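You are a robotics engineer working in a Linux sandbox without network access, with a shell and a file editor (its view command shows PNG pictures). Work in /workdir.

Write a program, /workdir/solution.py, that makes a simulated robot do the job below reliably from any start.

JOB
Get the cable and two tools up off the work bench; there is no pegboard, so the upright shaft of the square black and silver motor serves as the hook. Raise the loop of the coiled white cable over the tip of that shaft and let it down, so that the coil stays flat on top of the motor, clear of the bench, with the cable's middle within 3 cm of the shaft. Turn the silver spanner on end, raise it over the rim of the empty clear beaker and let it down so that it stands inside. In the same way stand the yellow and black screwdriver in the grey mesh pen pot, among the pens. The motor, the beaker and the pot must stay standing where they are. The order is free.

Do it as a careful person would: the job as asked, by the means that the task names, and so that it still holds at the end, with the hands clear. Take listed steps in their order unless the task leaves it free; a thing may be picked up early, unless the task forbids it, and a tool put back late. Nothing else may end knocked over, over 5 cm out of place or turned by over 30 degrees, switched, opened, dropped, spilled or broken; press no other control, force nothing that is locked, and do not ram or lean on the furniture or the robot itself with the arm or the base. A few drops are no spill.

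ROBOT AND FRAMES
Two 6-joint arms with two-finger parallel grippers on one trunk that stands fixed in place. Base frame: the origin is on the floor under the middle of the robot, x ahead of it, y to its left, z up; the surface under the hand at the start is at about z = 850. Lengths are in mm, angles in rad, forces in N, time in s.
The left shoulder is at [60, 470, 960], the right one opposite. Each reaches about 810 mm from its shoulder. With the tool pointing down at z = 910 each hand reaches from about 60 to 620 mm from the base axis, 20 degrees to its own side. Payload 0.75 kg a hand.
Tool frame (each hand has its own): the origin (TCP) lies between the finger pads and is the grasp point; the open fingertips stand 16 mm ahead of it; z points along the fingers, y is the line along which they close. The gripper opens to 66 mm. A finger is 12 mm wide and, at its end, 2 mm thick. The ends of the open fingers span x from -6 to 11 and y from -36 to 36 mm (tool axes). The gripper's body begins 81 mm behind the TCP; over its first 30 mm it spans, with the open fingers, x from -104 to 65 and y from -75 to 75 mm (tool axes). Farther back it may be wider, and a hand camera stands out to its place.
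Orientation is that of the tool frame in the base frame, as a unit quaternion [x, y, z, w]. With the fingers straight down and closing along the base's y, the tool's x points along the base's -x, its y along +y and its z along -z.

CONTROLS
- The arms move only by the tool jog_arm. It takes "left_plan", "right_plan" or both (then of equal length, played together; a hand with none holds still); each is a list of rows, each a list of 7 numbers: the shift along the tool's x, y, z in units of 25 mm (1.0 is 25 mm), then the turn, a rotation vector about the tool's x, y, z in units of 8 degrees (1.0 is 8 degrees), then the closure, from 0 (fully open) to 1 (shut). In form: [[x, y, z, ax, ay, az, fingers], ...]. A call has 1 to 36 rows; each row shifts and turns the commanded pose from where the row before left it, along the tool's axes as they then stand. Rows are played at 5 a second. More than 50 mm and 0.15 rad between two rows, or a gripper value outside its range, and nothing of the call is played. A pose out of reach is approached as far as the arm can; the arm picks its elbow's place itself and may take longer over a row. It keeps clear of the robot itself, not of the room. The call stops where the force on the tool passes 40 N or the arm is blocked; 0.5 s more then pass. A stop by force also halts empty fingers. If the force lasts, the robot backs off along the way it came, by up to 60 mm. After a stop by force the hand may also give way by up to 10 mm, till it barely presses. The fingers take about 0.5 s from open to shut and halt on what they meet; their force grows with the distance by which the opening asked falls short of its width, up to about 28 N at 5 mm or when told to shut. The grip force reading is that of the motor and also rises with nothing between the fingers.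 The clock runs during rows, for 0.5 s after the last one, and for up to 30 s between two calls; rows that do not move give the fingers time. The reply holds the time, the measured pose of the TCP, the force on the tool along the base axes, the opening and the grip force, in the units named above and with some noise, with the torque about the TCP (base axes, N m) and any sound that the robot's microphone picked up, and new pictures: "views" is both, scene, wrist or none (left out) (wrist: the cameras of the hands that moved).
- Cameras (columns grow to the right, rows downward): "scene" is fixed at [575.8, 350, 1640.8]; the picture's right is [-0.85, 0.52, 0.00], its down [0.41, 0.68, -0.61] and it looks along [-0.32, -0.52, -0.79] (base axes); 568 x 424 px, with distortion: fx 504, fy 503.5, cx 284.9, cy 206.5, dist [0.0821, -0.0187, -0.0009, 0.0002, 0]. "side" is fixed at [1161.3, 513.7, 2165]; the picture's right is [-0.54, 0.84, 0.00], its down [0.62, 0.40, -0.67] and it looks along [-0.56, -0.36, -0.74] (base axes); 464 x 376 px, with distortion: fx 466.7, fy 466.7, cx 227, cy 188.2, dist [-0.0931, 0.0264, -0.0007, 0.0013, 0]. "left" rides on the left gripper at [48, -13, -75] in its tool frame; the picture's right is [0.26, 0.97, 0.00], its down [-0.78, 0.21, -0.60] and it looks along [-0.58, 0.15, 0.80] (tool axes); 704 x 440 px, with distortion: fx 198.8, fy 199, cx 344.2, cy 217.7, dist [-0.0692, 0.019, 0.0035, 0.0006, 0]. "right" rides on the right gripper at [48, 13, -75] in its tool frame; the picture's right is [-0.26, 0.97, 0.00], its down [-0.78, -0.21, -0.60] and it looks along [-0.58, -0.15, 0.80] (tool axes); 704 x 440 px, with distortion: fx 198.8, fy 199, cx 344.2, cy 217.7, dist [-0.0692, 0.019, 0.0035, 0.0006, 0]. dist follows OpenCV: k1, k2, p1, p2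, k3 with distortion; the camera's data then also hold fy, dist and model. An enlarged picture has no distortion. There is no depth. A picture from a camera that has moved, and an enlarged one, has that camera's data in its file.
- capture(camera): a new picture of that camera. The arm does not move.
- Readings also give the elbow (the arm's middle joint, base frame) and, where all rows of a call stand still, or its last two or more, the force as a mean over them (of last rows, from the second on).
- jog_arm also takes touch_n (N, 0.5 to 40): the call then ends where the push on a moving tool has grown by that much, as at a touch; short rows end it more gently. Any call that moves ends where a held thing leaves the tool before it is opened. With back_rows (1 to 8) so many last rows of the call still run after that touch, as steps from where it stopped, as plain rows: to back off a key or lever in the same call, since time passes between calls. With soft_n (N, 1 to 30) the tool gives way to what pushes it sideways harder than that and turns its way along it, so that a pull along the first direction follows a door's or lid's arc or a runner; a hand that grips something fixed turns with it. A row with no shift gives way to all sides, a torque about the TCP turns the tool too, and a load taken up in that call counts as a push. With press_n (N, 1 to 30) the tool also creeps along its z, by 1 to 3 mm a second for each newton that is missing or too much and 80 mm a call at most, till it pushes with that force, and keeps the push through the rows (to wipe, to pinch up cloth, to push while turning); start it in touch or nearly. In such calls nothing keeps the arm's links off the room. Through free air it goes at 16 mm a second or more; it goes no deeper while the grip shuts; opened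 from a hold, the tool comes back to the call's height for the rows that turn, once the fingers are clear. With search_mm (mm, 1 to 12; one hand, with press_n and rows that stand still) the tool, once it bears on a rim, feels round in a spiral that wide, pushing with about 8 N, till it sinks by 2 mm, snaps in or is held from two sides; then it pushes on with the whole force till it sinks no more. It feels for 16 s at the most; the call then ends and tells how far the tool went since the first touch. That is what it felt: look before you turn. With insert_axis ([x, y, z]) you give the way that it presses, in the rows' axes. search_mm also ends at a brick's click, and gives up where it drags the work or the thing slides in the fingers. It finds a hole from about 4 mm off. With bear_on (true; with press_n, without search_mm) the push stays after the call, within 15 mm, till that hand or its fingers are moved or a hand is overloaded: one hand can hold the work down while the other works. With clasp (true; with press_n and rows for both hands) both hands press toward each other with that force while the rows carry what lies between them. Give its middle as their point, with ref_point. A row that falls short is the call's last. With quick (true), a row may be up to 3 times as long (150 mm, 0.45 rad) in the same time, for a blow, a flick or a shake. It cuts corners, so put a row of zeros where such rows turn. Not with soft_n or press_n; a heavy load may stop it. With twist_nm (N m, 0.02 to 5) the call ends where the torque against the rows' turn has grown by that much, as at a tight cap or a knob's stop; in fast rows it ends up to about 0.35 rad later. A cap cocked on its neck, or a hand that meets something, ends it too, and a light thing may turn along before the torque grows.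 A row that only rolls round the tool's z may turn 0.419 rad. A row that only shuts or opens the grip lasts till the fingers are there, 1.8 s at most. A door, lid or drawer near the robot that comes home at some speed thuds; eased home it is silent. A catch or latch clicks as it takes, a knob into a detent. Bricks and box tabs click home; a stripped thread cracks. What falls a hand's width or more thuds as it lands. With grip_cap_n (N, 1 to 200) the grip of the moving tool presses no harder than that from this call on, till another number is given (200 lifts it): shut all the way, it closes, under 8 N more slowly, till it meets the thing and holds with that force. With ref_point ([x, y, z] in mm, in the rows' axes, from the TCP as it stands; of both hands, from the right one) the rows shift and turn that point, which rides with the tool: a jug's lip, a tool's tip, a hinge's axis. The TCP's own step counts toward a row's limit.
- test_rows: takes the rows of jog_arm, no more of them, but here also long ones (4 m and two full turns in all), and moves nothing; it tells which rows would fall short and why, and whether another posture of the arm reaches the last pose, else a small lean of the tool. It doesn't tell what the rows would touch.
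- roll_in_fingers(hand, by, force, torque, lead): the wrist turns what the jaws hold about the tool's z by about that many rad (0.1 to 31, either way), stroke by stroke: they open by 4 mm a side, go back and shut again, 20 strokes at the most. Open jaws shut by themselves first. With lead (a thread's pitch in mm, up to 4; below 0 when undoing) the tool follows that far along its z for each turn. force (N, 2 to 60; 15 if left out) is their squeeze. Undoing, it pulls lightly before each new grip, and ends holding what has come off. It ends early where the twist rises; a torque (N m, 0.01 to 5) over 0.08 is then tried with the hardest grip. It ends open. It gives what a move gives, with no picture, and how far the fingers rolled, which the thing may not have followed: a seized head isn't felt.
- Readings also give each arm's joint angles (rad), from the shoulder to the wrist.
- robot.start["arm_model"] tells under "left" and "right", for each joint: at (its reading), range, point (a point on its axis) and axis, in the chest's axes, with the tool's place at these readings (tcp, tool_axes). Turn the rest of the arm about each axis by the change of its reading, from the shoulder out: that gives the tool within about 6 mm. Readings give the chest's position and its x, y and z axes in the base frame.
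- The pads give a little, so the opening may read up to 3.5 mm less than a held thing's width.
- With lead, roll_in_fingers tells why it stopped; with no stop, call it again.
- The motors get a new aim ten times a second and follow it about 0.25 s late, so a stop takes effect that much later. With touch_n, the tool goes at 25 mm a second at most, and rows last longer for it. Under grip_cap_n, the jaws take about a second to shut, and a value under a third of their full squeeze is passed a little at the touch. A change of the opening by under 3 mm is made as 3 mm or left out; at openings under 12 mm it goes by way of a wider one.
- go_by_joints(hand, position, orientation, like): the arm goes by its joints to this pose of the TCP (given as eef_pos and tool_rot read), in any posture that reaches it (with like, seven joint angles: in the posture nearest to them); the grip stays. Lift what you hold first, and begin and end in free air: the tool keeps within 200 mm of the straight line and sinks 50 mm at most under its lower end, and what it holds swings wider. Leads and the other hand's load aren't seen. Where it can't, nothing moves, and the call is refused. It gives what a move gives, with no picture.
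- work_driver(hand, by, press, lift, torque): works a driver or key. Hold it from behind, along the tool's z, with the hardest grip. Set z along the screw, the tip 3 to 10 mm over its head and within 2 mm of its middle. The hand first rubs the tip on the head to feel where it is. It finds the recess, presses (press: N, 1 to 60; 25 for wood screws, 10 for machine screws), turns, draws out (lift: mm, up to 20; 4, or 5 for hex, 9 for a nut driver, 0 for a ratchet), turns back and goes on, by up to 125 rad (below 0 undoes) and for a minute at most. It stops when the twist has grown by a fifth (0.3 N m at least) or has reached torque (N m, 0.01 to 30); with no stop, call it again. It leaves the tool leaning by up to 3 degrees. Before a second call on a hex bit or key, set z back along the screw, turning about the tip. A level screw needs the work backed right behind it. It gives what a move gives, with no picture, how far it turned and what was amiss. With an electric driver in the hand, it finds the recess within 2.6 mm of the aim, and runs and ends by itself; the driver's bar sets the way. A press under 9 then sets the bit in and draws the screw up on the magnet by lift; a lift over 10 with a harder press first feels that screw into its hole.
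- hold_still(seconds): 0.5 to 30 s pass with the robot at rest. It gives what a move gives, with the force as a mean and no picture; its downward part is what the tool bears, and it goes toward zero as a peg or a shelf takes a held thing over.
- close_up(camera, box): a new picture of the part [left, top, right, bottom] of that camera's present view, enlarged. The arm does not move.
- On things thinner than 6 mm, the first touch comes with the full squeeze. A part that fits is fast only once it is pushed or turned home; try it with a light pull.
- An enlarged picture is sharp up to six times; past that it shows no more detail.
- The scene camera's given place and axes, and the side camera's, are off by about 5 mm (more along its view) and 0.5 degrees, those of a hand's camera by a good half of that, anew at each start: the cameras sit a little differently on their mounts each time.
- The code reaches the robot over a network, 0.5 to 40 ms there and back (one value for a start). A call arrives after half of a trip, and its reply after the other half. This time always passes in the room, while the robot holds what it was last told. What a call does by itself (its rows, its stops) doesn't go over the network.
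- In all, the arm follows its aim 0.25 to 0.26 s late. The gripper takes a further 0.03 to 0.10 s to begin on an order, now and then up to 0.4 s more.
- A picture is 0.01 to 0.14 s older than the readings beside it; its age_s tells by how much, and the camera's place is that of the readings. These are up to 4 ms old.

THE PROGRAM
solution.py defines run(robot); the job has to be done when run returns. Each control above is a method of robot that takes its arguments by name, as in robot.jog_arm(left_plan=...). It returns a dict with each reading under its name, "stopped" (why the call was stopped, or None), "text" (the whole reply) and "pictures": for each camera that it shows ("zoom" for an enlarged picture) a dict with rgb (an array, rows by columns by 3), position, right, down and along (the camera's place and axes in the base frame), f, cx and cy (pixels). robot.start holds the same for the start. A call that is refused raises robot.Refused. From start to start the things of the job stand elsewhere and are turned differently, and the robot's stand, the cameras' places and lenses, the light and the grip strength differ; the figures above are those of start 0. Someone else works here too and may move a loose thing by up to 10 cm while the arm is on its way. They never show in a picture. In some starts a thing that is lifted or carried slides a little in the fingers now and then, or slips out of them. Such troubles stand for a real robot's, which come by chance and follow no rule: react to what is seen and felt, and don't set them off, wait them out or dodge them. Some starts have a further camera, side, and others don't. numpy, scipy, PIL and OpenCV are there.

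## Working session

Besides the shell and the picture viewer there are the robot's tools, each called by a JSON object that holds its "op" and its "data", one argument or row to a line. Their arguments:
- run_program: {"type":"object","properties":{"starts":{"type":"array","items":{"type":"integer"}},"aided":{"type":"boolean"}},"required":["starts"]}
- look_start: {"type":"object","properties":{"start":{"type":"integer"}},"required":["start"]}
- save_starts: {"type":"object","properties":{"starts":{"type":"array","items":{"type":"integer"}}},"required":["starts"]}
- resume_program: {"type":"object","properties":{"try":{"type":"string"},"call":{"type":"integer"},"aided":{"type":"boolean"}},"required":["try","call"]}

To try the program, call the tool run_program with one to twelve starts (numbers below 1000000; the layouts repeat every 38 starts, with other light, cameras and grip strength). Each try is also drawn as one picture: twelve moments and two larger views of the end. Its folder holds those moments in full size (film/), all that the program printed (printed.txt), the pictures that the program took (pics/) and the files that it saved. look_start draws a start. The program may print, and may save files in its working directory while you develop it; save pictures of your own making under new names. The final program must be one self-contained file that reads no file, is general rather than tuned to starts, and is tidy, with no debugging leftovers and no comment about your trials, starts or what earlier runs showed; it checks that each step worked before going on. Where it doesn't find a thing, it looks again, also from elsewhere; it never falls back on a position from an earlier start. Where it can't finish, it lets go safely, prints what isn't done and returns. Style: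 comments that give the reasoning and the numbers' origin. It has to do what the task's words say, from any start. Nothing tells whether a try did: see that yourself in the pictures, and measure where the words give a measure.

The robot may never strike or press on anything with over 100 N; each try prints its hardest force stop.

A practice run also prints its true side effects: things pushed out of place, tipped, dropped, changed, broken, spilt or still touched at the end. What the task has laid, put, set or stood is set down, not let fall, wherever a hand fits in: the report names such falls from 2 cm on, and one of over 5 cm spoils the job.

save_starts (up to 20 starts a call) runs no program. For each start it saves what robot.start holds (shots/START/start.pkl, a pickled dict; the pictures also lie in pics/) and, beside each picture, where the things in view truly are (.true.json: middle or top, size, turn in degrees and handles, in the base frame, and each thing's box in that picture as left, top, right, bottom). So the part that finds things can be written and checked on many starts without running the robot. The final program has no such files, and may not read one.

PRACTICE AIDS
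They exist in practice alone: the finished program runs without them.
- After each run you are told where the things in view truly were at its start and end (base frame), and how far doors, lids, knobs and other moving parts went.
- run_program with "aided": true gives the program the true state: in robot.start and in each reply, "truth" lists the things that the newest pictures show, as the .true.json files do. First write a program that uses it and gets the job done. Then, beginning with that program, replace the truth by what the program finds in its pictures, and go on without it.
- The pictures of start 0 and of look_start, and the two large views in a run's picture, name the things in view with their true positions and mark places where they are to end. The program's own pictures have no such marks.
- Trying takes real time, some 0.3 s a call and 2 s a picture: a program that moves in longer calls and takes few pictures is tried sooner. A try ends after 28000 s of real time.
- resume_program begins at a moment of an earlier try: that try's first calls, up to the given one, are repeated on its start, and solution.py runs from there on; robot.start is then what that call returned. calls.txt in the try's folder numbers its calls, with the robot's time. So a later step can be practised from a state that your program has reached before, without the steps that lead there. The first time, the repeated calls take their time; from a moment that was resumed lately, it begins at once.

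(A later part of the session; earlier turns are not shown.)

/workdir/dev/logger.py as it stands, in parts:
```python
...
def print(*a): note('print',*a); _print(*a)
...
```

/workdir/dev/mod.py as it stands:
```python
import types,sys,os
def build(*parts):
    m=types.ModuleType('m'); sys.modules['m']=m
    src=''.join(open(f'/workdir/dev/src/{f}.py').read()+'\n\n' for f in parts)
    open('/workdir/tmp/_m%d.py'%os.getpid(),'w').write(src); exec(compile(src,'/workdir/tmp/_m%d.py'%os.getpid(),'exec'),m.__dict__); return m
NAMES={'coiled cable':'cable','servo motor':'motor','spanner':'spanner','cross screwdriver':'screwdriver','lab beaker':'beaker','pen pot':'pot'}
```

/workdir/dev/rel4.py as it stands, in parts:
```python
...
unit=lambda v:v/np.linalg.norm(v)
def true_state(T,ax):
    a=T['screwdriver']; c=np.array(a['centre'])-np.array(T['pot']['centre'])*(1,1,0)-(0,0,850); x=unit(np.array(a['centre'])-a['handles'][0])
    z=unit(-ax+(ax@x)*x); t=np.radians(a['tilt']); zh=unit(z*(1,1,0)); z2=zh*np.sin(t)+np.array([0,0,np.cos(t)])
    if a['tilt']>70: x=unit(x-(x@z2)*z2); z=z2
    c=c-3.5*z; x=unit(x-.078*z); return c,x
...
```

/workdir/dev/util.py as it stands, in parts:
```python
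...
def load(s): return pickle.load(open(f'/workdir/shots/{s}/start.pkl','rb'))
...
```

{"op": "run_program", "data": {
  "starts": [19,20,23,28,29,30,33,35,4,25],
  "aided": true
}}

```text
start 19: the program ran to its end; ended at 92 s after 41 calls; force stops 0; side effects: none; picture: runs/016_start19/film.png
truly, at the start (base frame, mm): coiled cable middle [326.0, 82.0, 857.0], turned -90.0 degrees; servo motor middle [419.0, -61.0, 897.0], turned -139.0 degrees; spanner middle [264.0, -194.0, 854.0], turned -66.0 degrees; beaker top [413.0, -322.0, 854.0], turned -123.0 degrees; cross screwdriver middle [310.0, 224.0, 865.0], turned -27.0 degrees; pen pot top [449.0, 69.0, 854.0], turned 164.0 degrees; ballpoint pen middle [429.0, 50.0, 924.0], turned 164.0 degrees; ballpoint pen middle [442.0, 96.0, 924.0], turned 165.0 degrees; lab beaker middle [414.0, -321.0, 897.0], turned -123.0 degrees; turntable switch middle [522.0, -230.0, 905.0], turned to -25.0 degrees (shut -25.0, open 25.0); ballpoint pen middle [476.0, 61.0, 924.0], turned 164.0 degrees; pen pot middle [449.0, 69.0, 899.0], turned 164.0 degrees; speed dial middle [528.0, -380.0, 910.0], turned to -50.0 degrees (shut -50.0, open 50.0); reset button middle [630.0, -115.0, 899.0], slid to -0.0 (shut 0.0, open 4.0); wooden ball middle [552.0, 135.0, 879.0], turned -90.0 degrees; roll timer switch middle [623.0, -45.0, 900.0], turned to -25.0 degrees (shut -25.0, open 25.0)
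truly, at the end (base frame, mm): coiled cable middle [326.0, 82.0, 857.0], turned -90.0 degrees; servo motor middle [419.0, -61.0, 897.0], turned -139.0 degrees; spanner middle [264.0, -194.0, 854.0], turned -66.0 degrees; cross screwdriver middle [454.0, 55.0, 944.0], turned 112.0 degrees; pen pot top [449.0, 70.0, 854.0], turned 164.0 degrees; lab beaker middle [414.0, -321.0, 897.0], turned -123.0 degrees; hex key middle [360.0, -464.0, 853.0], turned -90.0 degrees; jar lid middle [290.0, 630.0, 949.0], turned -90.0 degrees; ballpoint pen middle [469.0, 86.0, 922.0], turned 160.0 degrees; turntable switch middle [522.0, -230.0, 905.0], turned to -25.0 degrees (shut -25.0, open 25.0); ballpoint pen middle [440.0, 44.0, 923.0], turned 163.0 degrees; speed dial middle [528.0, -380.0, 910.0], turned to -50.0 degrees (shut -50.0, open 50.0); ballpoint pen middle [463.0, 71.0, 916.0], turned 155.0 degrees; pen pot middle [449.0, 70.0, 899.0], turned 164.0 degrees; bead jar middle [290.0, 630.0, 901.0], turned -90.0 degrees; bench scale tare button middle [514.0, 395.0, 869.0], slid to -0.0 (shut 0.0, open 2.0)
truly, parts that move: turntable switch turns from -25 (shut) to 25 (open) degrees: -25 at the start, -25 to -25 on the way, -25 at the end; speed dial turns from -50 (shut) to 50 (open) degrees: -50 at the start, -50 to -50 on the way, -50 at the end; reset button slides from 0 (shut) to 4 (open) mm: -0 at the start, -0 to -0 on the way, -0 at the end; roll timer switch turns from -25 (shut) to 25 (open) degrees: -25 at the start, -25 to -25 on the way, -25 at the end; bench scale tare button slides from 0 (shut) to 2 (open) mm: -0 at the start, -0 to -0 on the way, -0 at the end; grey bench drawer slides from 0 (shut) to 330 (open) mm: 0 at the start, 0 to 0 on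 the way, 0 at the end
Not done: the cable is not at the motor.
Not done: the spanner is not at the beaker.
The screwdriver is in its place at the pot.

start 20: the program ran to its end; ended at 89 s after 43 calls; force stops 1, the hardest at 40 N; side effects: none; picture: runs/016_start20/film.png
truly, at the start (base frame, mm): coiled cable middle [248.0, -17.0, 857.0], turned -90.0 degrees; servo motor middle [448.0, -68.0, 897.0], turned -83.0 degrees; spanner middle [287.0, -201.0, 854.0], turned 102.0 degrees; beaker top [424.0, -195.0, 854.0], turned -81.0 degrees; cross screwdriver middle [326.0, 207.0, 865.0], turned 20.0 degrees; pen pot top [387.0, 45.0, 854.0], turned -69.0 degrees; lab beaker middle [424.0, -193.0, 897.0], turned -81.0 degrees; ballpoint pen middle [377.0, 71.0, 924.0], turned -69.0 degrees; ballpoint pen middle [369.0, 23.0, 924.0], turned -69.0 degrees; ballpoint pen middle [415.0, 40.0, 924.0], turned -70.0 degrees; pen pot middle [387.0, 45.0, 899.0], turned -69.0 degrees; turntable switch middle [522.0, -180.0, 905.0], turned to -25.0 degrees (shut -25.0, open 25.0); speed dial middle [528.0, -330.0, 910.0], turned to -50.0 degrees (shut -50.0, open 50.0); wooden ball middle [499.0, 149.0, 879.0], turned -90.0 degrees; blue ball middle [499.0, 225.0, 882.0], turned -90.0 degrees; hex key middle [307.0, -450.0, 853.0], turned -90.0 degrees
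truly, at the end (base frame, mm): coiled cable middle [248.0, -17.0, 857.0], turned -90.0 degrees; servo motor middle [448.0, -68.0, 897.0], turned -83.0 degrees; spanner middle [287.0, -201.0, 854.0], turned 102.0 degrees; beaker top [424.0, -195.0, 854.0], turned -81.0 degrees; cross screwdriver middle [373.0, 39.0, 944.0], turned 24.0 degrees; pen pot top [387.0, 45.0, 854.0], turned -69.0 degrees; hex key middle [307.0, -450.0, 853.0], turned -90.0 degrees; lab beaker middle [424.0, -193.0, 897.0], turned -81.0 degrees; ballpoint pen middle [401.0, 64.0, 922.0], turned -63.0 degrees; ballpoint pen middle [414.0, 52.0, 923.0], turned -69.0 degrees; ballpoint pen middle [392.0, 38.0, 914.0], turned -93.0 degrees; red ball middle [499.0, 301.0, 884.0], turned -90.0 degrees; pen pot middle [387.0, 45.0, 899.0], turned -69.0 degrees; blue ball middle [499.0, 225.0, 882.0], turned -90.0 degrees; speed dial middle [528.0, -330.0, 910.0], turned to -50.0 degrees (shut -50.0, open 50.0); wooden ball middle [499.0, 149.0, 879.0], turned -90.0 degrees
truly, parts that move: turntable switch turns from -25 (shut) to 25 (open) degrees: -25 at the start, -25 to -25 on the way, -25 at the end; speed dial turns from -50 (shut) to 50 (open) degrees: -50 at the start, -50 to -50 on the way, -50 at the end; reset button slides from 0 (shut) to 4 (open) mm: -0 at the start, -0 to -0 on the way, -0 at the end; roll timer switch turns from -25 (shut) to 25 (open) degrees: -25 at the start, -25 to -25 on the way, -25 at the end
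Not done: the cable is not at the motor.
Not done: the spanner is not at the beaker.
The screwdriver is in its place at the pot.

start 23: the program ran to its end; ended at 88 s after 39 calls; force stops 0; side effects: pot pen was pushed out of place; picture: runs/016_start23/film.png
truly, at the start (base frame, mm): coiled cable middle [319.0, 0.0, 857.0], turned -90.0 degrees; servo motor middle [416.0, -72.0, 897.0], turned 43.0 degrees; spanner middle [274.0, -292.0, 854.0], turned 111.0 degrees; beaker top [383.0, -344.0, 854.0], turned 93.0 degrees; cross screwdriver middle [308.0, 333.0, 865.0], turned -107.0 degrees; pen pot top [426.0, 207.0, 854.0], turned 121.0 degrees; ballpoint pen middle [398.0, 207.0, 924.0], turned 120.0 degrees; ballpoint pen middle [440.0, 183.0, 924.0], turned 121.0 degrees; ballpoint pen middle [440.0, 232.0, 924.0], turned 121.0 degrees; pen pot middle [426.0, 207.0, 899.0], turned 121.0 degrees; lab beaker middle [383.0, -346.0, 897.0], turned 93.0 degrees; turntable switch middle [522.0, -230.0, 905.0], turned to -25.0 degrees (shut -25.0, open 25.0); wooden ball middle [552.0, 145.0, 879.0], turned -90.0 degrees; blue ball middle [552.0, 221.0, 882.0], turned -90.0 degrees; red ball middle [552.0, 297.0, 884.0], turned -90.0 degrees; ball tray middle [590.0, 221.0, 863.0], turned -90.0 degrees
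truly, at the end (base frame, mm): coiled cable middle [319.0, 0.0, 857.0], turned -90.0 degrees; servo motor middle [416.0, -72.0, 897.0], turned 43.0 degrees; spanner middle [274.0, -292.0, 854.0], turned 111.0 degrees; beaker top [383.0, -344.0, 854.0], turned 93.0 degrees; cross screwdriver middle [414.0, 217.0, 944.0], turned -73.0 degrees; pen pot top [427.0, 205.0, 854.0], turned 121.0 degrees; lab beaker middle [383.0, -346.0, 897.0], turned 93.0 degrees; ballpoint pen middle [426.0, 228.0, 921.0], turned 0.0 degrees; ballpoint pen middle [427.0, 190.0, 915.0], turned 127.0 degrees; ballpoint pen middle [449.0, 214.0, 921.0], turned 106.0 degrees; pen pot middle [427.0, 205.0, 899.0], turned 121.0 degrees; hex key middle [360.0, -454.0, 853.0], turned -90.0 degrees; jar lid middle [290.0, 630.0, 949.0], turned -90.0 degrees; bead jar middle [290.0, 630.0, 901.0], turned -90.0 degrees; turntable switch middle [522.0, -230.0, 905.0], turned to -25.0 degrees (shut -25.0, open 25.0); speed dial middle [528.0, -380.0, 910.0], turned to -50.0 degrees (shut -50.0, open 50.0)
truly, parts that move: turntable switch turns from -25 (shut) to 25 (open) degrees: -25 at the start, -25 to -25 on the way, -25 at the end; speed dial turns from -50 (shut) to 50 (open) degrees: -50 at the start, -50 to -50 on the way, -50 at the end; reset button slides from 0 (shut) to 4 (open) mm: -0 at the start, -0 to -0 on the way, -0 at the end; roll timer switch turns from -25 (shut) to 25 (open) degrees: -25 at the start, -25 to -25 on the way, -25 at the end; grey bench drawer slides from 0 (shut) to 330 (open) mm: 0 at the start, 0 to 0 on the way, 0 at the end
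Not done: the cable is not at the motor.
Not done: the spanner is not at the beaker.
The screwdriver is in its place at the pot.

start 28: the program ran to its end; ended at 113 s after 52 calls; force stops 0; side effects: none; picture: runs/016_start28/film.png
truly, at the start (base frame, mm): coiled cable middle [252.0, -6.0, 857.0], turned -90.0 degrees; servo motor middle [500.0, -141.0, 897.0], turned 152.0 degrees; spanner middle [249.0, -312.0, 854.0], turned 85.0 degrees; beaker top [407.0, -244.0, 854.0], turned 100.0 degrees; cross screwdriver middle [325.0, 178.0, 865.0], turned -17.0 degrees; pen pot top [355.0, -65.0, 854.0], turned 11.0 degrees; ballpoint pen middle [364.0, -39.0, 924.0], turned 11.0 degrees; ballpoint pen middle [327.0, -71.0, 924.0], turned 11.0 degrees; ballpoint pen middle [374.0, -86.0, 924.0], turned 12.0 degrees; pen pot middle [355.0, -65.0, 899.0], turned 11.0 degrees; wooden ball middle [487.0, 99.0, 879.0], turned -90.0 degrees; lab beaker middle [407.0, -246.0, 897.0], turned 100.0 degrees; blue ball middle [487.0, 175.0, 882.0], turned -90.0 degrees; red ball middle [487.0, 251.0, 884.0], turned -90.0 degrees; ball tray middle [525.0, 175.0, 863.0], turned -90.0 degrees; turntable switch middle [522.0, -230.0, 905.0], turned to -25.0 degrees (shut -25.0, open 25.0)
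truly, at the end (base frame, mm): coiled cable middle [252.0, -6.0, 857.0], turned -90.0 degrees; servo motor middle [500.0, -141.0, 897.0], turned 152.0 degrees; spanner middle [249.0, -312.0, 854.0], turned 85.0 degrees; beaker top [407.0, -244.0, 854.0], turned 100.0 degrees; cross screwdriver middle [365.0, -74.0, 944.0], turned -180.0 degrees; pen pot top [351.0, -65.0, 854.0], turned 10.0 degrees; lab beaker middle [407.0, -246.0, 897.0], turned 100.0 degrees; ballpoint pen middle [352.0, -89.0, 921.0], turned 0.0 degrees; ballpoint pen middle [369.0, -84.0, 923.0], turned -31.0 degrees; hex key middle [295.0, -500.0, 853.0], turned -90.0 degrees; pen pot middle [351.0, -65.0, 899.0], turned 10.0 degrees; ballpoint pen middle [360.0, -38.0, 924.0], turned 10.0 degrees; jar lid middle [290.0, 630.0, 949.0], turned -90.0 degrees; red ball middle [487.0, 251.0, 884.0], turned -90.0 degrees; blue ball middle [487.0, 175.0, 882.0], turned -90.0 degrees; turntable switch middle [522.0, -230.0, 905.0], turned to -25.0 degrees (shut -25.0, open 25.0)
truly, parts that move: turntable switch turns from -25 (shut) to 25 (open) degrees: -25 at the start, -25 to -25 on the way, -25 at the end; speed dial turns from -50 (shut) to 50 (open) degrees: -50 at the start, -50 to -50 on the way, -50 at the end; grey bench drawer slides from 0 (shut) to 330 (open) mm: 0 at the start, 0 to 0 on the way, 0 at the end; roll timer switch turns from -25 (shut) to 25 (open) degrees: -25 at the start, -25 to -25 on the way, -25 at the end; reset button slides from 0 (shut) to 4 (open) mm: -0 at the start, -0 to -0 on the way, -0 at the end
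Setback: the screwdriver is no longer under the hand.
Not done: the cable is not at the motor.
Not done: the spanner is not at the beaker.
The screwdriver is in its place at the pot.

start 29: the program ran to its end; ended at 104 s after 45 calls; force stops 0; side effects: none; picture: runs/016_start29/film.png
truly, at the start (base frame, mm): coiled cable middle [339.0, 128.0, 857.0], turned -90.0 degrees; servo motor middle [530.0, -89.0, 897.0], turned -131.0 degrees; spanner middle [298.0, -114.0, 854.0], turned 98.0 degrees; beaker top [453.0, -321.0, 854.0], turned -60.0 degrees; cross screwdriver middle [338.0, 332.0, 865.0], turned 7.0 degrees; pen pot top [440.0, 216.0, 854.0], turned -92.0 degrees; ballpoint pen middle [415.0, 203.0, 924.0], turned -92.0 degrees; ballpoint pen middle [463.0, 201.0, 924.0], turned -93.0 degrees; ballpoint pen middle [441.0, 244.0, 924.0], turned -92.0 degrees; pen pot middle [440.0, 216.0, 899.0], turned -92.0 degrees; turntable switch middle [522.0, -230.0, 905.0], turned to -25.0 degrees (shut -25.0, open 25.0); lab beaker middle [452.0, -320.0, 897.0], turned -60.0 degrees; wooden ball middle [552.0, 144.0, 879.0], turned -90.0 degrees; blue ball middle [552.0, 220.0, 882.0], turned -90.0 degrees; red ball middle [552.0, 296.0, 884.0], turned -90.0 degrees; roll timer switch middle [623.0, -45.0, 900.0], turned to -25.0 degrees (shut -25.0, open 25.0)
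truly, at the end (base frame, mm): coiled cable middle [339.0, 128.0, 857.0], turned -90.0 degrees; servo motor middle [530.0, -89.0, 897.0], turned -131.0 degrees; spanner middle [298.0, -114.0, 854.0], turned 98.0 degrees; beaker top [453.0, -321.0, 854.0], turned -60.0 degrees; cross screwdriver middle [446.0, 201.0, 944.0], turned 120.0 degrees; pen pot top [441.0, 216.0, 854.0], turned -91.0 degrees; ballpoint pen middle [419.0, 199.0, 924.0], turned -91.0 degrees; ballpoint pen middle [442.0, 244.0, 924.0], turned -91.0 degrees; lab beaker middle [452.0, -320.0, 897.0], turned -60.0 degrees; hex key middle [360.0, -455.0, 853.0], turned -90.0 degrees; ballpoint pen middle [465.0, 201.0, 924.0], turned -92.0 degrees; pen pot middle [441.0, 216.0, 899.0], turned -91.0 degrees; jar lid middle [290.0, 630.0, 949.0], turned -90.0 degrees; turntable switch middle [522.0, -230.0, 905.0], turned to -25.0 degrees (shut -25.0, open 25.0); speed dial middle [528.0, -380.0, 910.0], turned to -50.0 degrees (shut -50.0, open 50.0); bead jar middle [290.0, 630.0, 901.0], turned -90.0 degrees
truly, parts that move: turntable switch turns from -25 (shut) to 25 (open) degrees: -25 at the start, -25 to -25 on the way, -25 at the end; roll timer switch turns from -25 (shut) to 25 (open) degrees: -25 at the start, -25 to -25 on the way, -25 at the end; reset button slides from 0 (shut) to 4 (open) mm: -0 at the start, -0 to -0 on the way, -0 at the end; speed dial turns from -50 (shut) to 50 (open) degrees: -50 at the start, -50 to -50 on the way, -50 at the end; grey bench drawer slides from 0 (shut) to 330 (open) mm: 0 at the start, 0 to 0 on the way, 0 at the end
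Not done: the cable is not at the motor.
Not done: the spanner is not at the beaker.
The screwdriver is in its place at the pot.

start 30: the program ran to its end; ended at 97 s after 43 calls; force stops 0; side effects: none; picture: runs/016_start30/film.png
truly, at the start (base frame, mm): coiled cable middle [470.0, -169.0, 857.0], turned -90.0 degrees; servo motor middle [558.0, -197.0, 897.0], turned -39.0 degrees; spanner middle [350.0, -302.0, 854.0], turned -176.0 degrees; beaker top [407.0, -428.0, 854.0], turned 153.0 degrees; cross screwdriver middle [384.0, 111.0, 865.0], turned -10.0 degrees; pen pot top [423.0, -24.0, 854.0], turned -70.0 degrees; ballpoint pen middle [414.0, 2.0, 924.0], turned -70.0 degrees; ballpoint pen middle [405.0, -46.0, 924.0], turned -70.0 degrees; ballpoint pen middle [450.0, -30.0, 924.0], turned -71.0 degrees; pen pot middle [423.0, -24.0, 899.0], turned -70.0 degrees; lab beaker middle [409.0, -429.0, 897.0], turned 153.0 degrees; blue ball middle [552.0, 51.0, 882.0], turned -90.0 degrees; wooden ball middle [552.0, -25.0, 879.0], turned -90.0 degrees; red ball middle [552.0, 127.0, 884.0], turned -90.0 degrees; turntable switch middle [522.0, -280.0, 905.0], turned to -25.0 degrees (shut -25.0, open 25.0); ball tray middle [590.0, 52.0, 863.0], turned -90.0 degrees
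truly, at the end (base frame, mm): coiled cable middle [470.0, -169.0, 857.0], turned -90.0 degrees; servo motor middle [558.0, -197.0, 897.0], turned -39.0 degrees; spanner middle [350.0, -302.0, 854.0], turned -176.0 degrees; beaker top [407.0, -428.0, 854.0], turned 153.0 degrees; cross screwdriver middle [436.0, -16.0, 944.0], turned -148.0 degrees; pen pot top [423.0, -24.0, 854.0], turned -71.0 degrees; jar lid middle [290.0, 580.0, 949.0], turned -90.0 degrees; lab beaker middle [409.0, -429.0, 897.0], turned 153.0 degrees; bead jar middle [290.0, 580.0, 901.0], turned -90.0 degrees; turntable switch middle [522.0, -280.0, 905.0], turned to -25.0 degrees (shut -25.0, open 25.0); chequered calibration board middle [420.0, 580.0, 913.0], turned -90.0 degrees; ballpoint pen middle [434.0, -37.0, 918.0], turned -79.0 degrees; ballpoint pen middle [442.0, -29.0, 924.0], turned -71.0 degrees; ballpoint pen middle [415.0, 3.0, 924.0], turned -71.0 degrees; speed dial middle [528.0, -430.0, 910.0], turned to -50.0 degrees (shut -50.0, open 50.0); pen pot middle [423.0, -24.0, 899.0], turned -71.0 degrees
truly, parts that move: turntable switch turns from -25 (shut) to 25 (open) degrees: -25 at the start, -25 to -25 on the way, -25 at the end; speed dial turns from -50 (shut) to 50 (open) degrees: -50 at the start, -50 to -50 on the way, -50 at the end; bench scale tare button slides from 0 (shut) to 2 (open) mm: -0 at the start, -0 to -0 on the way, -0 at the end; roll timer switch turns from -25 (shut) to 25 (open) degrees: -25 at the start, -25 to -25 on the way, -25 at the end
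Not done: the cable is not at the motor.
Not done: the spanner is not at the beaker.
The screwdriver is in its place at the pot.

start 33: the program ran to its end; ended at 114 s after 62 calls; force stops 0; side effects: none; picture: runs/016_start33/film.png
truly, at the start (base frame, mm): coiled cable middle [401.0, 43.0, 857.0], turned -90.0 degrees; servo motor middle [453.0, -123.0, 897.0], turned -176.0 degrees; spanner middle [276.0, -332.0, 854.0], turned -87.0 degrees; beaker top [386.0, -296.0, 854.0], turned 32.0 degrees; cross screwdriver middle [257.0, 189.0, 865.0], turned 89.0 degrees; pen pot top [382.0, 161.0, 854.0], turned 178.0 degrees; ballpoint pen middle [367.0, 137.0, 924.0], turned 178.0 degrees; ballpoint pen middle [369.0, 186.0, 924.0], turned 179.0 degrees; lab beaker middle [384.0, -297.0, 897.0], turned 32.0 degrees; ballpoint pen middle [410.0, 160.0, 924.0], turned 178.0 degrees; pen pot middle [382.0, 161.0, 899.0], turned 178.0 degrees; turntable switch middle [522.0, -230.0, 905.0], turned to -25.0 degrees (shut -25.0, open 25.0); speed dial middle [528.0, -380.0, 910.0], turned to -50.0 degrees (shut -50.0, open 50.0); wooden ball middle [505.0, 99.0, 879.0], turned -90.0 degrees; blue ball middle [505.0, 175.0, 882.0], turned -90.0 degrees; red ball middle [505.0, 251.0, 884.0], turned -90.0 degrees
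truly, at the end (base frame, mm): coiled cable middle [401.0, 43.0, 857.0], turned -90.0 degrees; servo motor middle [453.0, -123.0, 897.0], turned -176.0 degrees; spanner middle [276.0, -332.0, 854.0], turned -87.0 degrees; beaker top [386.0, -296.0, 854.0], turned 32.0 degrees; cross screwdriver middle [392.0, 144.0, 943.0], turned 129.0 degrees; pen pot top [381.0, 156.0, 854.0], turned 173.0 degrees; lab beaker middle [384.0, -297.0, 897.0], turned 32.0 degrees; ballpoint pen middle [376.0, 162.0, 914.0], turned 161.0 degrees; ballpoint pen middle [367.0, 139.0, 921.0], turned -170.0 degrees; ballpoint pen middle [395.0, 164.0, 915.0], turned 172.0 degrees; pen pot middle [381.0, 156.0, 899.0], turned 173.0 degrees; hex key middle [313.0, -500.0, 853.0], turned -90.0 degrees; jar lid middle [290.0, 630.0, 949.0], turned -90.0 degrees; red ball middle [505.0, 251.0, 884.0], turned -90.0 degrees; speed dial middle [528.0, -380.0, 910.0], turned to -50.0 degrees (shut -50.0, open 50.0); turntable switch middle [522.0, -230.0, 905.0], turned to -25.0 degrees (shut -25.0, open 25.0)
truly, parts that move: turntable switch turns from -25 (shut) to 25 (open) degrees: -25 at the start, -25 to -25 on the way, -25 at the end; speed dial turns from -50 (shut) to 50 (open) degrees: -50 at the start, -50 to -50 on the way, -50 at the end; reset button slides from 0 (shut) to 4 (open) mm: -0 at the start, -0 to -0 on the way, -0 at the end; roll timer switch turns from -25 (shut) to 25 (open) degrees: -25 at the start, -25 to -25 on the way, -25 at the end; grey bench drawer slides from 0 (shut) to 330 (open) mm: 0 at the start, 0 to 0 on the way, 0 at the end
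Setback: the left arm was stopped in row 10 (left hand): the held thing left the tool; the commanded pose is now the measured one.
Not done: the cable is not at the motor.
Not done: the spanner is not at the beaker.
The screwdriver is in its place at the pot.

start 35: the program ran to its end; ended at 129 s after 62 calls; force stops 0; side effects: none; picture: runs/016_start35/film.png
truly, at the start (base frame, mm): coiled cable middle [303.0, -69.0, 857.0], turned -90.0 degrees; servo motor middle [471.0, -84.0, 897.0], turned 147.0 degrees; spanner middle [305.0, -264.0, 854.0], turned 88.0 degrees; beaker top [411.0, -189.0, 854.0], turned -144.0 degrees; cross screwdriver middle [354.0, 205.0, 865.0], turned 23.0 degrees; pen pot top [346.0, 49.0, 854.0], turned 100.0 degrees; ballpoint pen middle [320.0, 59.0, 924.0], turned 99.0 degrees; ballpoint pen middle [367.0, 67.0, 924.0], turned 100.0 degrees; ballpoint pen middle [351.0, 21.0, 924.0], turned 100.0 degrees; lab beaker middle [412.0, -188.0, 897.0], turned -144.0 degrees; pen pot middle [346.0, 49.0, 899.0], turned 100.0 degrees; turntable switch middle [572.0, -230.0, 905.0], turned to -25.0 degrees (shut -25.0, open 25.0); wooden ball middle [519.0, 99.0, 879.0], turned -90.0 degrees; blue ball middle [519.0, 175.0, 882.0], turned -90.0 degrees; speed dial middle [578.0, -380.0, 910.0], turned to -50.0 degrees (shut -50.0, open 50.0); red ball middle [519.0, 251.0, 884.0], turned -90.0 degrees
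truly, at the end (base frame, mm): coiled cable middle [303.0, -69.0, 857.0], turned -90.0 degrees; servo motor middle [471.0, -84.0, 897.0], turned 147.0 degrees; spanner middle [305.0, -264.0, 854.0], turned 88.0 degrees; cross screwdriver middle [347.0, 57.0, 943.0], turned -113.0 degrees; pen pot top [345.0, 41.0, 854.0], turned 102.0 degrees; ballpoint pen middle [318.0, 50.0, 924.0], turned 101.0 degrees; lab beaker middle [412.0, -188.0, 897.0], turned -144.0 degrees; ballpoint pen middle [361.0, 58.0, 921.0], turned 74.0 degrees; hex key middle [327.0, -500.0, 853.0], turned -90.0 degrees; pen pot middle [345.0, 41.0, 899.0], turned 102.0 degrees; ballpoint pen middle [352.0, 14.0, 924.0], turned 102.0 degrees; red ball middle [519.0, 251.0, 884.0], turned -90.0 degrees; blue ball middle [519.0, 175.0, 882.0], turned -90.0 degrees
truly, parts that move: turntable switch turns from -25 (shut) to 25 (open) degrees: -25 at the start, -25 to -25 on the way, -25 at the end; speed dial turns from -50 (shut) to 50 (open) degrees: -50 at the start, -50 to -50 on the way, -50 at the end; reset button slides from 0 (shut) to 4 (open) mm: -0 at the start, -0 to -0 on the way, -0 at the end; roll timer switch turns from -25 (shut) to 25 (open) degrees: -25 at the start, -25 to -25 on the way, -25 at the end
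Setback: the screwdriver is no longer under the hand.
Not done: the cable is not at the motor.
Not done: the spanner is not at the beaker.
The screwdriver is in its place at the pot.

start 4: the program ran to its end; ended at 107 s after 48 calls; force stops 0; side effects: none; picture: runs/016_start4/film.png
truly, at the start (base frame, mm): coiled cable middle [321.0, -82.0, 857.0], turned -90.0 degrees; servo motor middle [416.0, -63.0, 897.0], turned -176.0 degrees; spanner middle [367.0, -288.0, 854.0], turned -128.0 degrees; beaker top [497.0, -345.0, 854.0], turned -72.0 degrees; cross screwdriver middle [420.0, 138.0, 865.0], turned -141.0 degrees; pen pot top [531.0, -54.0, 854.0], turned 98.0 degrees; ballpoint pen middle [505.0, -43.0, 924.0], turned 98.0 degrees; ballpoint pen middle [535.0, -82.0, 924.0], turned 98.0 degrees; ballpoint pen middle [553.0, -37.0, 924.0], turned 98.0 degrees; pen pot middle [531.0, -54.0, 899.0], turned 98.0 degrees; wooden ball middle [567.0, 49.0, 879.0], turned -90.0 degrees; blue ball middle [567.0, 125.0, 882.0], turned -90.0 degrees; lab beaker middle [496.0, -343.0, 897.0], turned -72.0 degrees; red ball middle [567.0, 201.0, 884.0], turned -90.0 degrees; ball tray middle [605.0, 125.0, 863.0], turned -90.0 degrees; turntable switch middle [572.0, -280.0, 905.0], turned to -25.0 degrees (shut -25.0, open 25.0)
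truly, at the end (base frame, mm): coiled cable middle [321.0, -82.0, 857.0], turned -90.0 degrees; servo motor middle [416.0, -63.0, 897.0], turned -176.0 degrees; spanner middle [367.0, -288.0, 854.0], turned -128.0 degrees; beaker top [497.0, -345.0, 854.0], turned -72.0 degrees; cross screwdriver middle [514.0, -39.0, 944.0], turned -88.0 degrees; pen pot top [531.0, -54.0, 854.0], turned 99.0 degrees; lab beaker middle [496.0, -343.0, 897.0], turned -72.0 degrees; bead jar middle [340.0, 580.0, 901.0], turned -90.0 degrees; hex key middle [375.0, -550.0, 853.0], turned -90.0 degrees; turntable switch middle [572.0, -280.0, 905.0], turned to -25.0 degrees (shut -25.0, open 25.0); chequered calibration board middle [470.0, 580.0, 913.0], turned -90.0 degrees
truly, parts that move: turntable switch turns from -25 (shut) to 25 (open) degrees: -25 at the start, -25 to -25 on the way, -25 at the end; speed dial turns from -50 (shut) to 50 (open) degrees: -50 at the start, -50 to -50 on the way, -50 at the end; bench scale tare button slides from 0 (shut) to 2 (open) mm: -0 at the start, -0 to -0 on the way, -0 at the end; grey bench drawer slides from 0 (shut) to 330 (open) mm: 0 at the start, 0 to 0 on the way, 0 at the end; roll timer switch turns from -25 (shut) to 25 (open) degrees: -25 at the start, -25 to -25 on the way, -25 at the end; reset button slides from 0 (shut) to 4 (open) mm: -0 at the start, -0 to -0 on the way, -0 at the end
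Not done: the cable is not at the motor.
Not done: the spanner is not at the beaker.
The screwdriver is in its place at the pot.

start 25: the program ran to its end; ended at 100 s after 45 calls; force stops 0; side effects: none; picture: runs/016_start25/film.png
truly, at the start (base frame, mm): coiled cable middle [266.0, -166.0, 857.0], turned -90.0 degrees; servo motor middle [367.0, -128.0, 897.0], turned 107.0 degrees; spanner middle [290.0, -353.0, 854.0], turned -152.0 degrees; beaker top [358.0, -223.0, 854.0], turned 102.0 degrees; cross screwdriver middle [345.0, 195.0, 865.0], turned -82.0 degrees; pen pot top [514.0, -52.0, 854.0], turned -92.0 degrees; lab beaker middle [358.0, -225.0, 897.0], turned 102.0 degrees; speed dial middle [528.0, -330.0, 910.0], turned to -50.0 degrees (shut -50.0, open 50.0); turntable switch middle [522.0, -180.0, 905.0], turned to -25.0 degrees (shut -25.0, open 25.0); ballpoint pen middle [489.0, -65.0, 924.0], turned -91.0 degrees; ballpoint pen middle [515.0, -24.0, 924.0], turned -92.0 degrees; pen pot middle [514.0, -52.0, 899.0], turned -92.0 degrees; touch meter switch middle [533.0, -472.0, 910.0], turned to 25.0 degrees (shut -25.0, open 25.0); ballpoint pen middle [538.0, -67.0, 924.0], turned -92.0 degrees; wooden ball middle [552.0, 75.0, 879.0], turned -90.0 degrees; hex key middle [360.0, -524.0, 853.0], turned -90.0 degrees
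truly, at the end (base frame, mm): coiled cable middle [266.0, -166.0, 857.0], turned -90.0 degrees; servo motor middle [367.0, -128.0, 897.0], turned 107.0 degrees; spanner middle [290.0, -353.0, 854.0], turned -152.0 degrees; beaker top [358.0, -223.0, 854.0], turned 102.0 degrees; cross screwdriver middle [528.0, -57.0, 944.0], turned 173.0 degrees; pen pot top [514.0, -53.0, 854.0], turned -92.0 degrees; lab beaker middle [358.0, -225.0, 897.0], turned 102.0 degrees; hex key middle [360.0, -524.0, 853.0], turned -90.0 degrees; speed dial middle [528.0, -330.0, 910.0], turned to -50.0 degrees (shut -50.0, open 50.0); turntable switch middle [522.0, -180.0, 905.0], turned to -25.0 degrees (shut -25.0, open 25.0); jar lid middle [290.0, 680.0, 949.0], turned -90.0 degrees; bench scale tare button middle [514.0, 445.0, 869.0], slid to -0.0 (shut 0.0, open 2.0); red ball middle [552.0, 227.0, 884.0], turned -90.0 degrees; touch meter switch middle [533.0, -472.0, 910.0], turned to 25.0 degrees (shut -25.0, open 25.0)
truly, parts that move: speed dial turns from -50 (shut) to 50 (open) degrees: -50 at the start, -50 to -50 on the way, -50 at the end; turntable switch turns from -25 (shut) to 25 (open) degrees: -25 at the start, -25 to -25 on the way, -25 at the end; touch meter switch turns from -25 (shut) to 25 (open) degrees: 25 at the start, 25 to 25 on the way, 25 at the end; turntable platter turns from 0 (shut) to 360 (open) degrees: 0 at the start, 0 to 0 on the way, 0 at the end; bench scale tare button slides from 0 (shut) to 2 (open) mm: -0 at the start, -0 to -0 on the way, -0 at the end; reset button slides from 0 (shut) to 4 (open) mm: -0 at the start, -0 to -0 on the way, -0 at the end; roll timer switch turns from -25 (shut) to 25 (open) degrees: -25 at the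 start, -25 to -25 on the way, -25 at the end
Not done: the cable is not at the motor.
Not done: the spanner is not at the beaker.
The screwdriver is in its place at the pot.
```

```bash
cd /workdir/dev; cat > rel5.py <<'E'
from lg import *
from rel4 import true_state,unit
import glob
from scipy.spatial.transform import Rotation as Rot
for f in sorted(x for p in sys.argv[1].split(',') for x in glob.glob(f'/workdir/runs/{p}*/log.pkl')):
    L=pickle.load(open(f,'rb')); T={}
    ks=[i for i,e in enumerate(L) if e['name']=='note' and e['words'][0]=='lowered' and e['words'][1]=='screwdriver']
    if not ks: print(f,'none'); continue
    k=ks[0]; ax=L[k]['words'][3]['R'][:,2]
    sk=[i for i,e in enumerate(L[:k]) if e['name']=='note' and e['words'][0]=='sight'][-1]; w=L[sk]['words']
    held_R=w[10]['R'].T@w[6]['R']; plan=(L[k]['words'][3]['R']@held_R)[:,0]; u=-unit(plan*(1,1,0)); v=np.cross([0,0,1],u)
    pens=None; last=None; pot0=None
    print(f.split('/')[-2],'views',len(w[8]),'lowerings',len(ks),'short %.0f'%L[k]['words'][2])
    for i,e in enumerate(L):
        tr=e.get('R',{}).get('truth',[]); got=False
        for t in tr:
            if t['name'] in NAMES and 'centre' in t: T[NAMES[t['name']]]=t; got|=NAMES[t['name']]=='screwdriver'
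        p=[t for t in tr if t['name']=='ballpoint pen']
        if len(p)==3: pens=p
        if i<sk-3 or 'R' not in e or not got: continue
        pc=np.array(T['pot']['centre'])
        if pot0 is None:
            pot0=pc; an=[np.degrees(np.arctan2((np.array(t['centre'])-pc)@v,(np.array(t['centre'])-pc)@u)) for t in pens]
            if min(an,key=abs)>0: v=-v
            print('    hand %.0f'%np.degrees(np.arctan2(ax@v,ax@u)))
        c,x=true_state(T,ax); tip=c+102*x
        s='tip(%3.0f %3.0f %3.0f) lean(%3.0f %3.0f)'%(tip@u,tip@v,tip[2],np.degrees(np.arctan2(-x@u,-x[2])),np.degrees(np.arctan2(-x@v,-x[2])))
        q=' '.join(sorted('(%3.0f %3.0f t%d)'%((np.array(t['centre'])-pc)@u,(np.array(t['centre'])-pc)@v,t['tilt']) for t in p))
        cl=list(e['kw'].values())[0][-1][6] if e['name']=='jog_arm' else None
        key=(np.round(tip/6).tolist(),q)
        if e['name']=='jog_arm' and key!=last and (tip[2]<100 or last is None): print('   ',e['n'],'P' if 'press_n' in e['kw'] else ' ','c%.1f'%cl,s,'pot(%2.0f %2.0f)'%((pc-pot0)@u,(pc-pot0)@v),q); last=key
E
python rel5.py 016
```

```text
016_start19 views 1 lowerings 1 short 2
    hand -47
    26   c1.0 tip(  9  -5 156) lean( 17   8) pot( 0  0) (  5  27 t10) ( 22 -18 t11) (-26  -9 t10)
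    28 P c1.0 tip(  0  -8  95) lean( 19   8) pot( 0  0) (  5  27 t10) ( 22 -18 t11) (-26  -9 t10)
    30 P c1.0 tip(-15  -7  47) lean( 17   7) pot( 0  0) (  5  27 t10) ( 22 -18 t11) (-29  -9 t7)
    31 P c1.0 tip(-23  -6  10) lean( 15   7) pot( 0  0) (  5  27 t10) ( 22 -18 t11) (-29 -12 t0)
    32 P c1.0 tip(-27  -7   3) lean( 16   7) pot( 0  0) (  5  27 t10) ( 21 -19 t11) (-29 -12 t0)
    33 P c1.0 tip(-27  -7   3) lean( 16   8) pot( 0  0) (  5  27 t10) ( 21 -19 t11) (-29 -12 t0)
    35   c0.2 tip(-35 -16   7) lean( 31  11) pot(-1 -1) (  7 -12 t32) ( -2 -26 t17) ( 17  22 t13)
016_start20 views 1 lowerings 1 short -1
    hand -67
    28   c1.0 tip(  3   2 159) lean( 19   1) pot( 0  0) (  4  27 t11) ( 22 -18 t10) (-26 -11 t10)
    33 P c1.0 tip(-10   7  86) lean( 19   1) pot( 0  0) (  4  27 t11) ( 22 -18 t10) (-26 -11 t10)
    34 P c1.0 tip(-19   9  36) lean( 19   0) pot( 0  0) (  4  27 t11) ( 22 -18 t10) (-26 -11 t10)
    35 P c1.0 tip(-27   4   4) lean( 20   2) pot( 0  0) (  2  28 t10) ( 22 -18 t10) (-27  -9 t10)
    36 P c1.0 tip(-28   6   4) lean( 20   1) pot( 0  0) ( 22 -18 t10) (-13  23 t14) (-27  -2 t11)
    38   c0.2 tip(-40   1   8) lean( 34  -5) pot( 0  0) ( -3  -8 t34) (-18  16 t19) (-28   1 t12)
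016_start23 views 1 lowerings 1 short -6
    hand -60
    25   c1.0 tip( 12  -3 169) lean( 17  -1) pot( 0  0) (  5  28 t10) ( 22 -18 t10) (-26  -9 t11)
    29 P c1.0 tip(-18  -7  75) lean( 18   1) pot( 0  0) (  5  28 t10) ( 22 -18 t10) (-26  -9 t11)
    30 P c1.0 tip(-25  -7  41) lean( 18   1) pot(-1 -1) (  5  28 t10) ( 22 -17 t10) (-25 -13 t9)
    31 P c1.0 tip(-32  -8   8) lean( 18   1) pot(-2 -1) (  5  28 t11) ( 22 -17 t10) (-23 -15 t9)
    34   c0.2 tip(-39  -7   7) lean( 27  -3) pot(-2 -1) (  4 -23 t20) ( 14 -10 t29) (-11  -2 t34)
    35   c0.2 tip(-38  -6   6) lean( 27  -1) pot(-2 -1) (  4 -23 t20) ( 16  -9 t27) (-11  -1 t33)
    36   c0.2 tip(-35  -4   5) lean( 30   7) pot(-2 -1) (  5 -23 t20) ( 23  -3 t20) (-15   3 t32)
016_start25 views 1 lowerings 1 short 5
    hand -65
    29   c1.0 tip( -2  14 157) lean( 21  -2) pot( 0  0) (  3  28 t11) ( 23 -17 t10) (-26 -11 t10)
    32 P c1.0 tip(-25  14  78) lean( 20  -2) pot( 0  0) (  3  28 t11) ( 23 -17 t10) (-26 -11 t10)
    33   c1.0 tip(-25  12  84) lean( 20  -2) pot( 0  0) (  3  28 t11) ( 23 -17 t10) (-26 -11 t10)
    34 P c1.0 tip(-28  10  64) lean( 20  -1) pot( 0  0) (  3  28 t11) ( 23 -17 t10) (-26 -11 t10)
    35   c1.0 tip(-30  12  58) lean( 22  -2) pot( 0  0) (  3  28 t11) ( 23 -17 t10) (-26 -11 t10)
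    36 P c1.0 tip(-36   8  17) lean( 21  -1) pot( 0  0) (  3  28 t11) ( 23 -17 t10) (-26 -11 t10)
    37 P c1.0 tip(-39   8   6) lean( 21  -1) pot( 0  0) (  3  28 t11) ( 22 -17 t10) (-26 -12 t10)
    40   c0.2 tip(-41  -3   7) lean( 34  -2) pot( 0  0) (  8 -18 t23) ( -3 -25 t18) ( 21  14 t16)
    41   c0.2 tip(-42  -2   8) lean( 34  -5) pot(-0 -1) (  1 -24 t19) ( 12 -15 t22) ( 20  12 t16)
    42   c0.2 tip(-42  -2   8) lean( 34  -5) pot(-0 -1) (  1 -24 t19) ( 12 -15 t22) ( 21  12 t18)
    43   c0.2 tip(-42  -2   8) lean( 34  -5) pot(-0 -1) 
016_start28 views 1 lowerings 1 short 4
    hand -71
    37   c1.0 tip( -6 -13 133) lean( 22   4) pot( 0  0) (  4  27 t10) ( 22 -17 t10) (-27 -11 t11)
    40 P c1.0 tip(-29 -18  64) lean( 19   7) pot( 0  0) (  4  27 t10) ( 22 -17 t10) (-27 -11 t10)
    41 P c1.0 tip(-39 -20  33) lean( 19   8) pot( 0  0) (  4  27 t10) ( 22 -17 t10) (-24 -13 t10)
    42   c1.0 tip(-36 -19  36) lean( 20   7) pot(-4  0) (  5  27 t10) ( 22 -19 t10) (-24 -14 t10)
    43 P c1.0 tip(-38 -23   8) lean( 20   8) pot(-4  0) (  5  27 t10) ( 22 -19 t10) (-19 -22 t12)
    44 P c1.0 tip(-38 -22   8) lean( 20   8) pot(-4 -1) (  5  28 t10) ( 21 -18 t10) (-19 -21 t12)
    46   c0.2 tip(-36 -24   7) lean( 24   9) pot(-4 -1) (  5  28 t10) ( 21 -18 t11) (-17 -21 t12)
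    47   c0.2 tip(-35 -28   7) lean( 31  12) pot(-4 -1) (  4  28 t11) (  5 -23 t20) ( 21 -16 t14)
016_start29 views 1 lowerings 1 short 6
    hand -56
    31   c1.0 tip( 10  14 143) lean( 16   3) pot( 0  0) (  3  28 t10) ( 22 -16 t10) (-26 -11 t11)
    33 P c1.0 tip( -2  13  63) lean( 14   3) pot( 0  0) (  3  28 t10) ( 22 -16 t10) (-26 -11 t11)
    34   c1.0 tip( -5  10  62) lean( 15   3) pot( 0  0) (  3  28 t10) ( 22 -16 t10) (-26 -11 t11)
    35 P c1.0 tip( -8  10  37) lean( 14   3) pot( 0  0) (  3  28 t10) ( 22 -16 t10) (-26 -11 t11)
    36 P c1.0 tip(-13   7  19) lean( 14   4) pot( 0  0) (  3  28 t10) ( 22 -16 t10) (-26 -11 t11)
    37 P c1.0 tip(-17   7   3) lean( 14   4) pot( 0  0) (  3  28 t10) ( 22 -16 t10) (-26 -11 t11)
    40   c0.2 tip(-38   1   7) lean( 33  -2) pot( 0 -1) (  8  27 t10) ( 23 -17 t10) (-26 -11 t10)
016_start30 views 1 lowerings 1 short 13
    hand -52
    29   c1.0 tip( -1   1 151) lean( 17   3) pot( 0  0) (  5  27 t11) ( 21 -18 t10) (-26 -10 t10)
    30 P c1.0 tip( -5   4  98) lean( 15   2) pot( 0  0) (  5  27 t11) ( 21 -18 t10) (-26 -10 t10)
    31 P c1.0 tip(-14   2  60) lean( 15   4) pot( 0  0) (  5  27 t11) ( 21 -18 t10) (-26 -10 t10)
    32   c1.0 tip(-17   3  67) lean( 16   3) pot( 0  0) (  5  27 t11) ( 21 -18 t10) (-26 -10 t10)
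    33 P c1.0 tip(-20  -2  28) lean( 15   4) pot( 0  0) (  5  27 t11) ( 21 -18 t10) (-26 -10 t10)
    34 P c1.0 tip(-24  -4   4) lean( 15   5) pot( 0  0) (  5  27 t11) ( 21 -18 t10) (-26 -10 t10)
    37   c0.2 tip(-36 -10   6) lean( 31   6) pot( 0  0) (  3 -17 t28) (  6  27 t10) ( 14 -14 t4)
016_start33 views 1 lowerings 1 short 20
    hand -57
    48   c1.0 tip( -1  -1 143) lean( 18  13) pot( 0  0) (  2  28 t10) ( 23 -16 t11) (-25 -12 t10)
    49 P c1.0 tip(-11  -4  91) lean( 20  15) pot( 0  0) (  2  28 t10) ( 23 -16 t11) (-25 -12 t10)
    50   c1.0 tip(-12  -3  83) lean( 19  14) pot( 0  0) (  2  28 t10) ( 23 -16 t11) (-25 -12 t10)
    51 P c1.0 tip(-24  -5  43) lean( 19  14) pot( 0  0) (  2  28 t10) ( 23 -16 t11) (-25 -12 t10)
    52 P c1.0 tip(-30  -9  10) lean( 17  13) pot( 1  3) (  1  21 t22) ( 25 -15 t8) (-24 -14 t10)
    53   c1.0 tip(-30  -9  10) lean( 18  14) pot( 1  3) (  1  21 t23) ( 25 -15 t8) (-24 -14 t10)
    54 P c1.0 tip(-32 -11   8) lean( 18  14) pot( 2  5) ( -1  22 t20) ( 25 -14 t8) (-24 -14 t11)
    56   c0.2 tip(-25 -25   3) lean( 26  16) pot( 2  5) (  7 -23 t20) ( -1  22 t20) ( -8  -3 t34)
    57   c0.2 tip(-25 -25   3) lean( 26  16) pot( 2  5) (  6 -15 t32) ( -1  22 t20) ( -8  -2 t34)
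016_start35 views 1 lowerings 1 short -9
    hand -65
    47   c1.0 tip( 11  -7 170) lean( 16   6) pot( 0  0) (  2  28 t10) ( 23 -15 t10) (-25 -13 t11)
    51 P c1.0 tip(-11  -9  97) lean( 16   6) pot( 0  0) (  2  28 t10) ( 23 -15 t10) (-25 -13 t11)
    52 P c1.0 tip(-23  -9  52) lean( 16   6) pot( 0  0) (  2  28 t10) ( 23 -15 t10) (-25 -13 t11)
    53 P c1.0 tip(-29  -8   8) lean( 16   5) pot(-5 -1) (  1  28 t10) ( 24 -14 t10) (-24 -13 t11)
    54 P c1.0 tip(-27  -9   3) lean( 16   6) pot(-8 -1) (  1  28 t11) ( 24 -14 t10) (-25 -14 t11)
    55 P c1.0 tip(-28  -9   3) lean( 16   6) pot(-8 -1) ( -0  28 t11) ( 23 -15 t10) (-25 -14 t11)
    57   c0.2 tip(-38  -1   6) lean( 28  -4) pot(-8 -1) (  1  28 t9) ( 18  -9 t24) (-25 -14 t11)
    58   c0.2 tip(-35  -2   4) lean( 31   1) pot(-8 -1) (  1  28 t9) ( 21 -10 t19) (-24 -15 t10)
016_start4 views 1 lowerings 1 short -5
    hand -77
    34   c1.0 tip( 13   3 156) lean( 19   2) pot( 0  0) (  3  28 t10) ( 23 -16 t10) (-26 -12 t11)
    37 P c1.0 tip( -8  -3  81) lean( 20   4) pot( 0  0) (  3  28 t10) ( 23 -16 t10) (-26 -12 t11)
    38 P c1.0 tip(-20  -3  33) lean( 20   4) pot( 0  0) (  3  28 t10) ( 23 -16 t10) (-26 -12 t11)
    39 P c1.0 tip(-31  -6   5) lean( 21   5) pot( 0  0) (  3  28 t10) ( 23 -16 t10) (-26 -12 t11)
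    42   c0.2 tip(-32 -11   4) lean( 26  10) pot( 0  0) (  3  28 t10) ( 23 -16 t10) (-26 -12 t11)
    43   c0.2 tip(-31 -12   7) lean( 24  19) pot( 0  0) (  2  28 t11) ( 23 -16 t11) (-26 -12 t11)
    44   c0.2 tip(-27 -20   7) lean( 23  23) pot( 0  0) (  0  27 t12) ( 22 -17 t10) (-26 -10 t10)
    45   c0.2 tip(-27 -20   7) lean( 23  23) pot( 0  0) 
```

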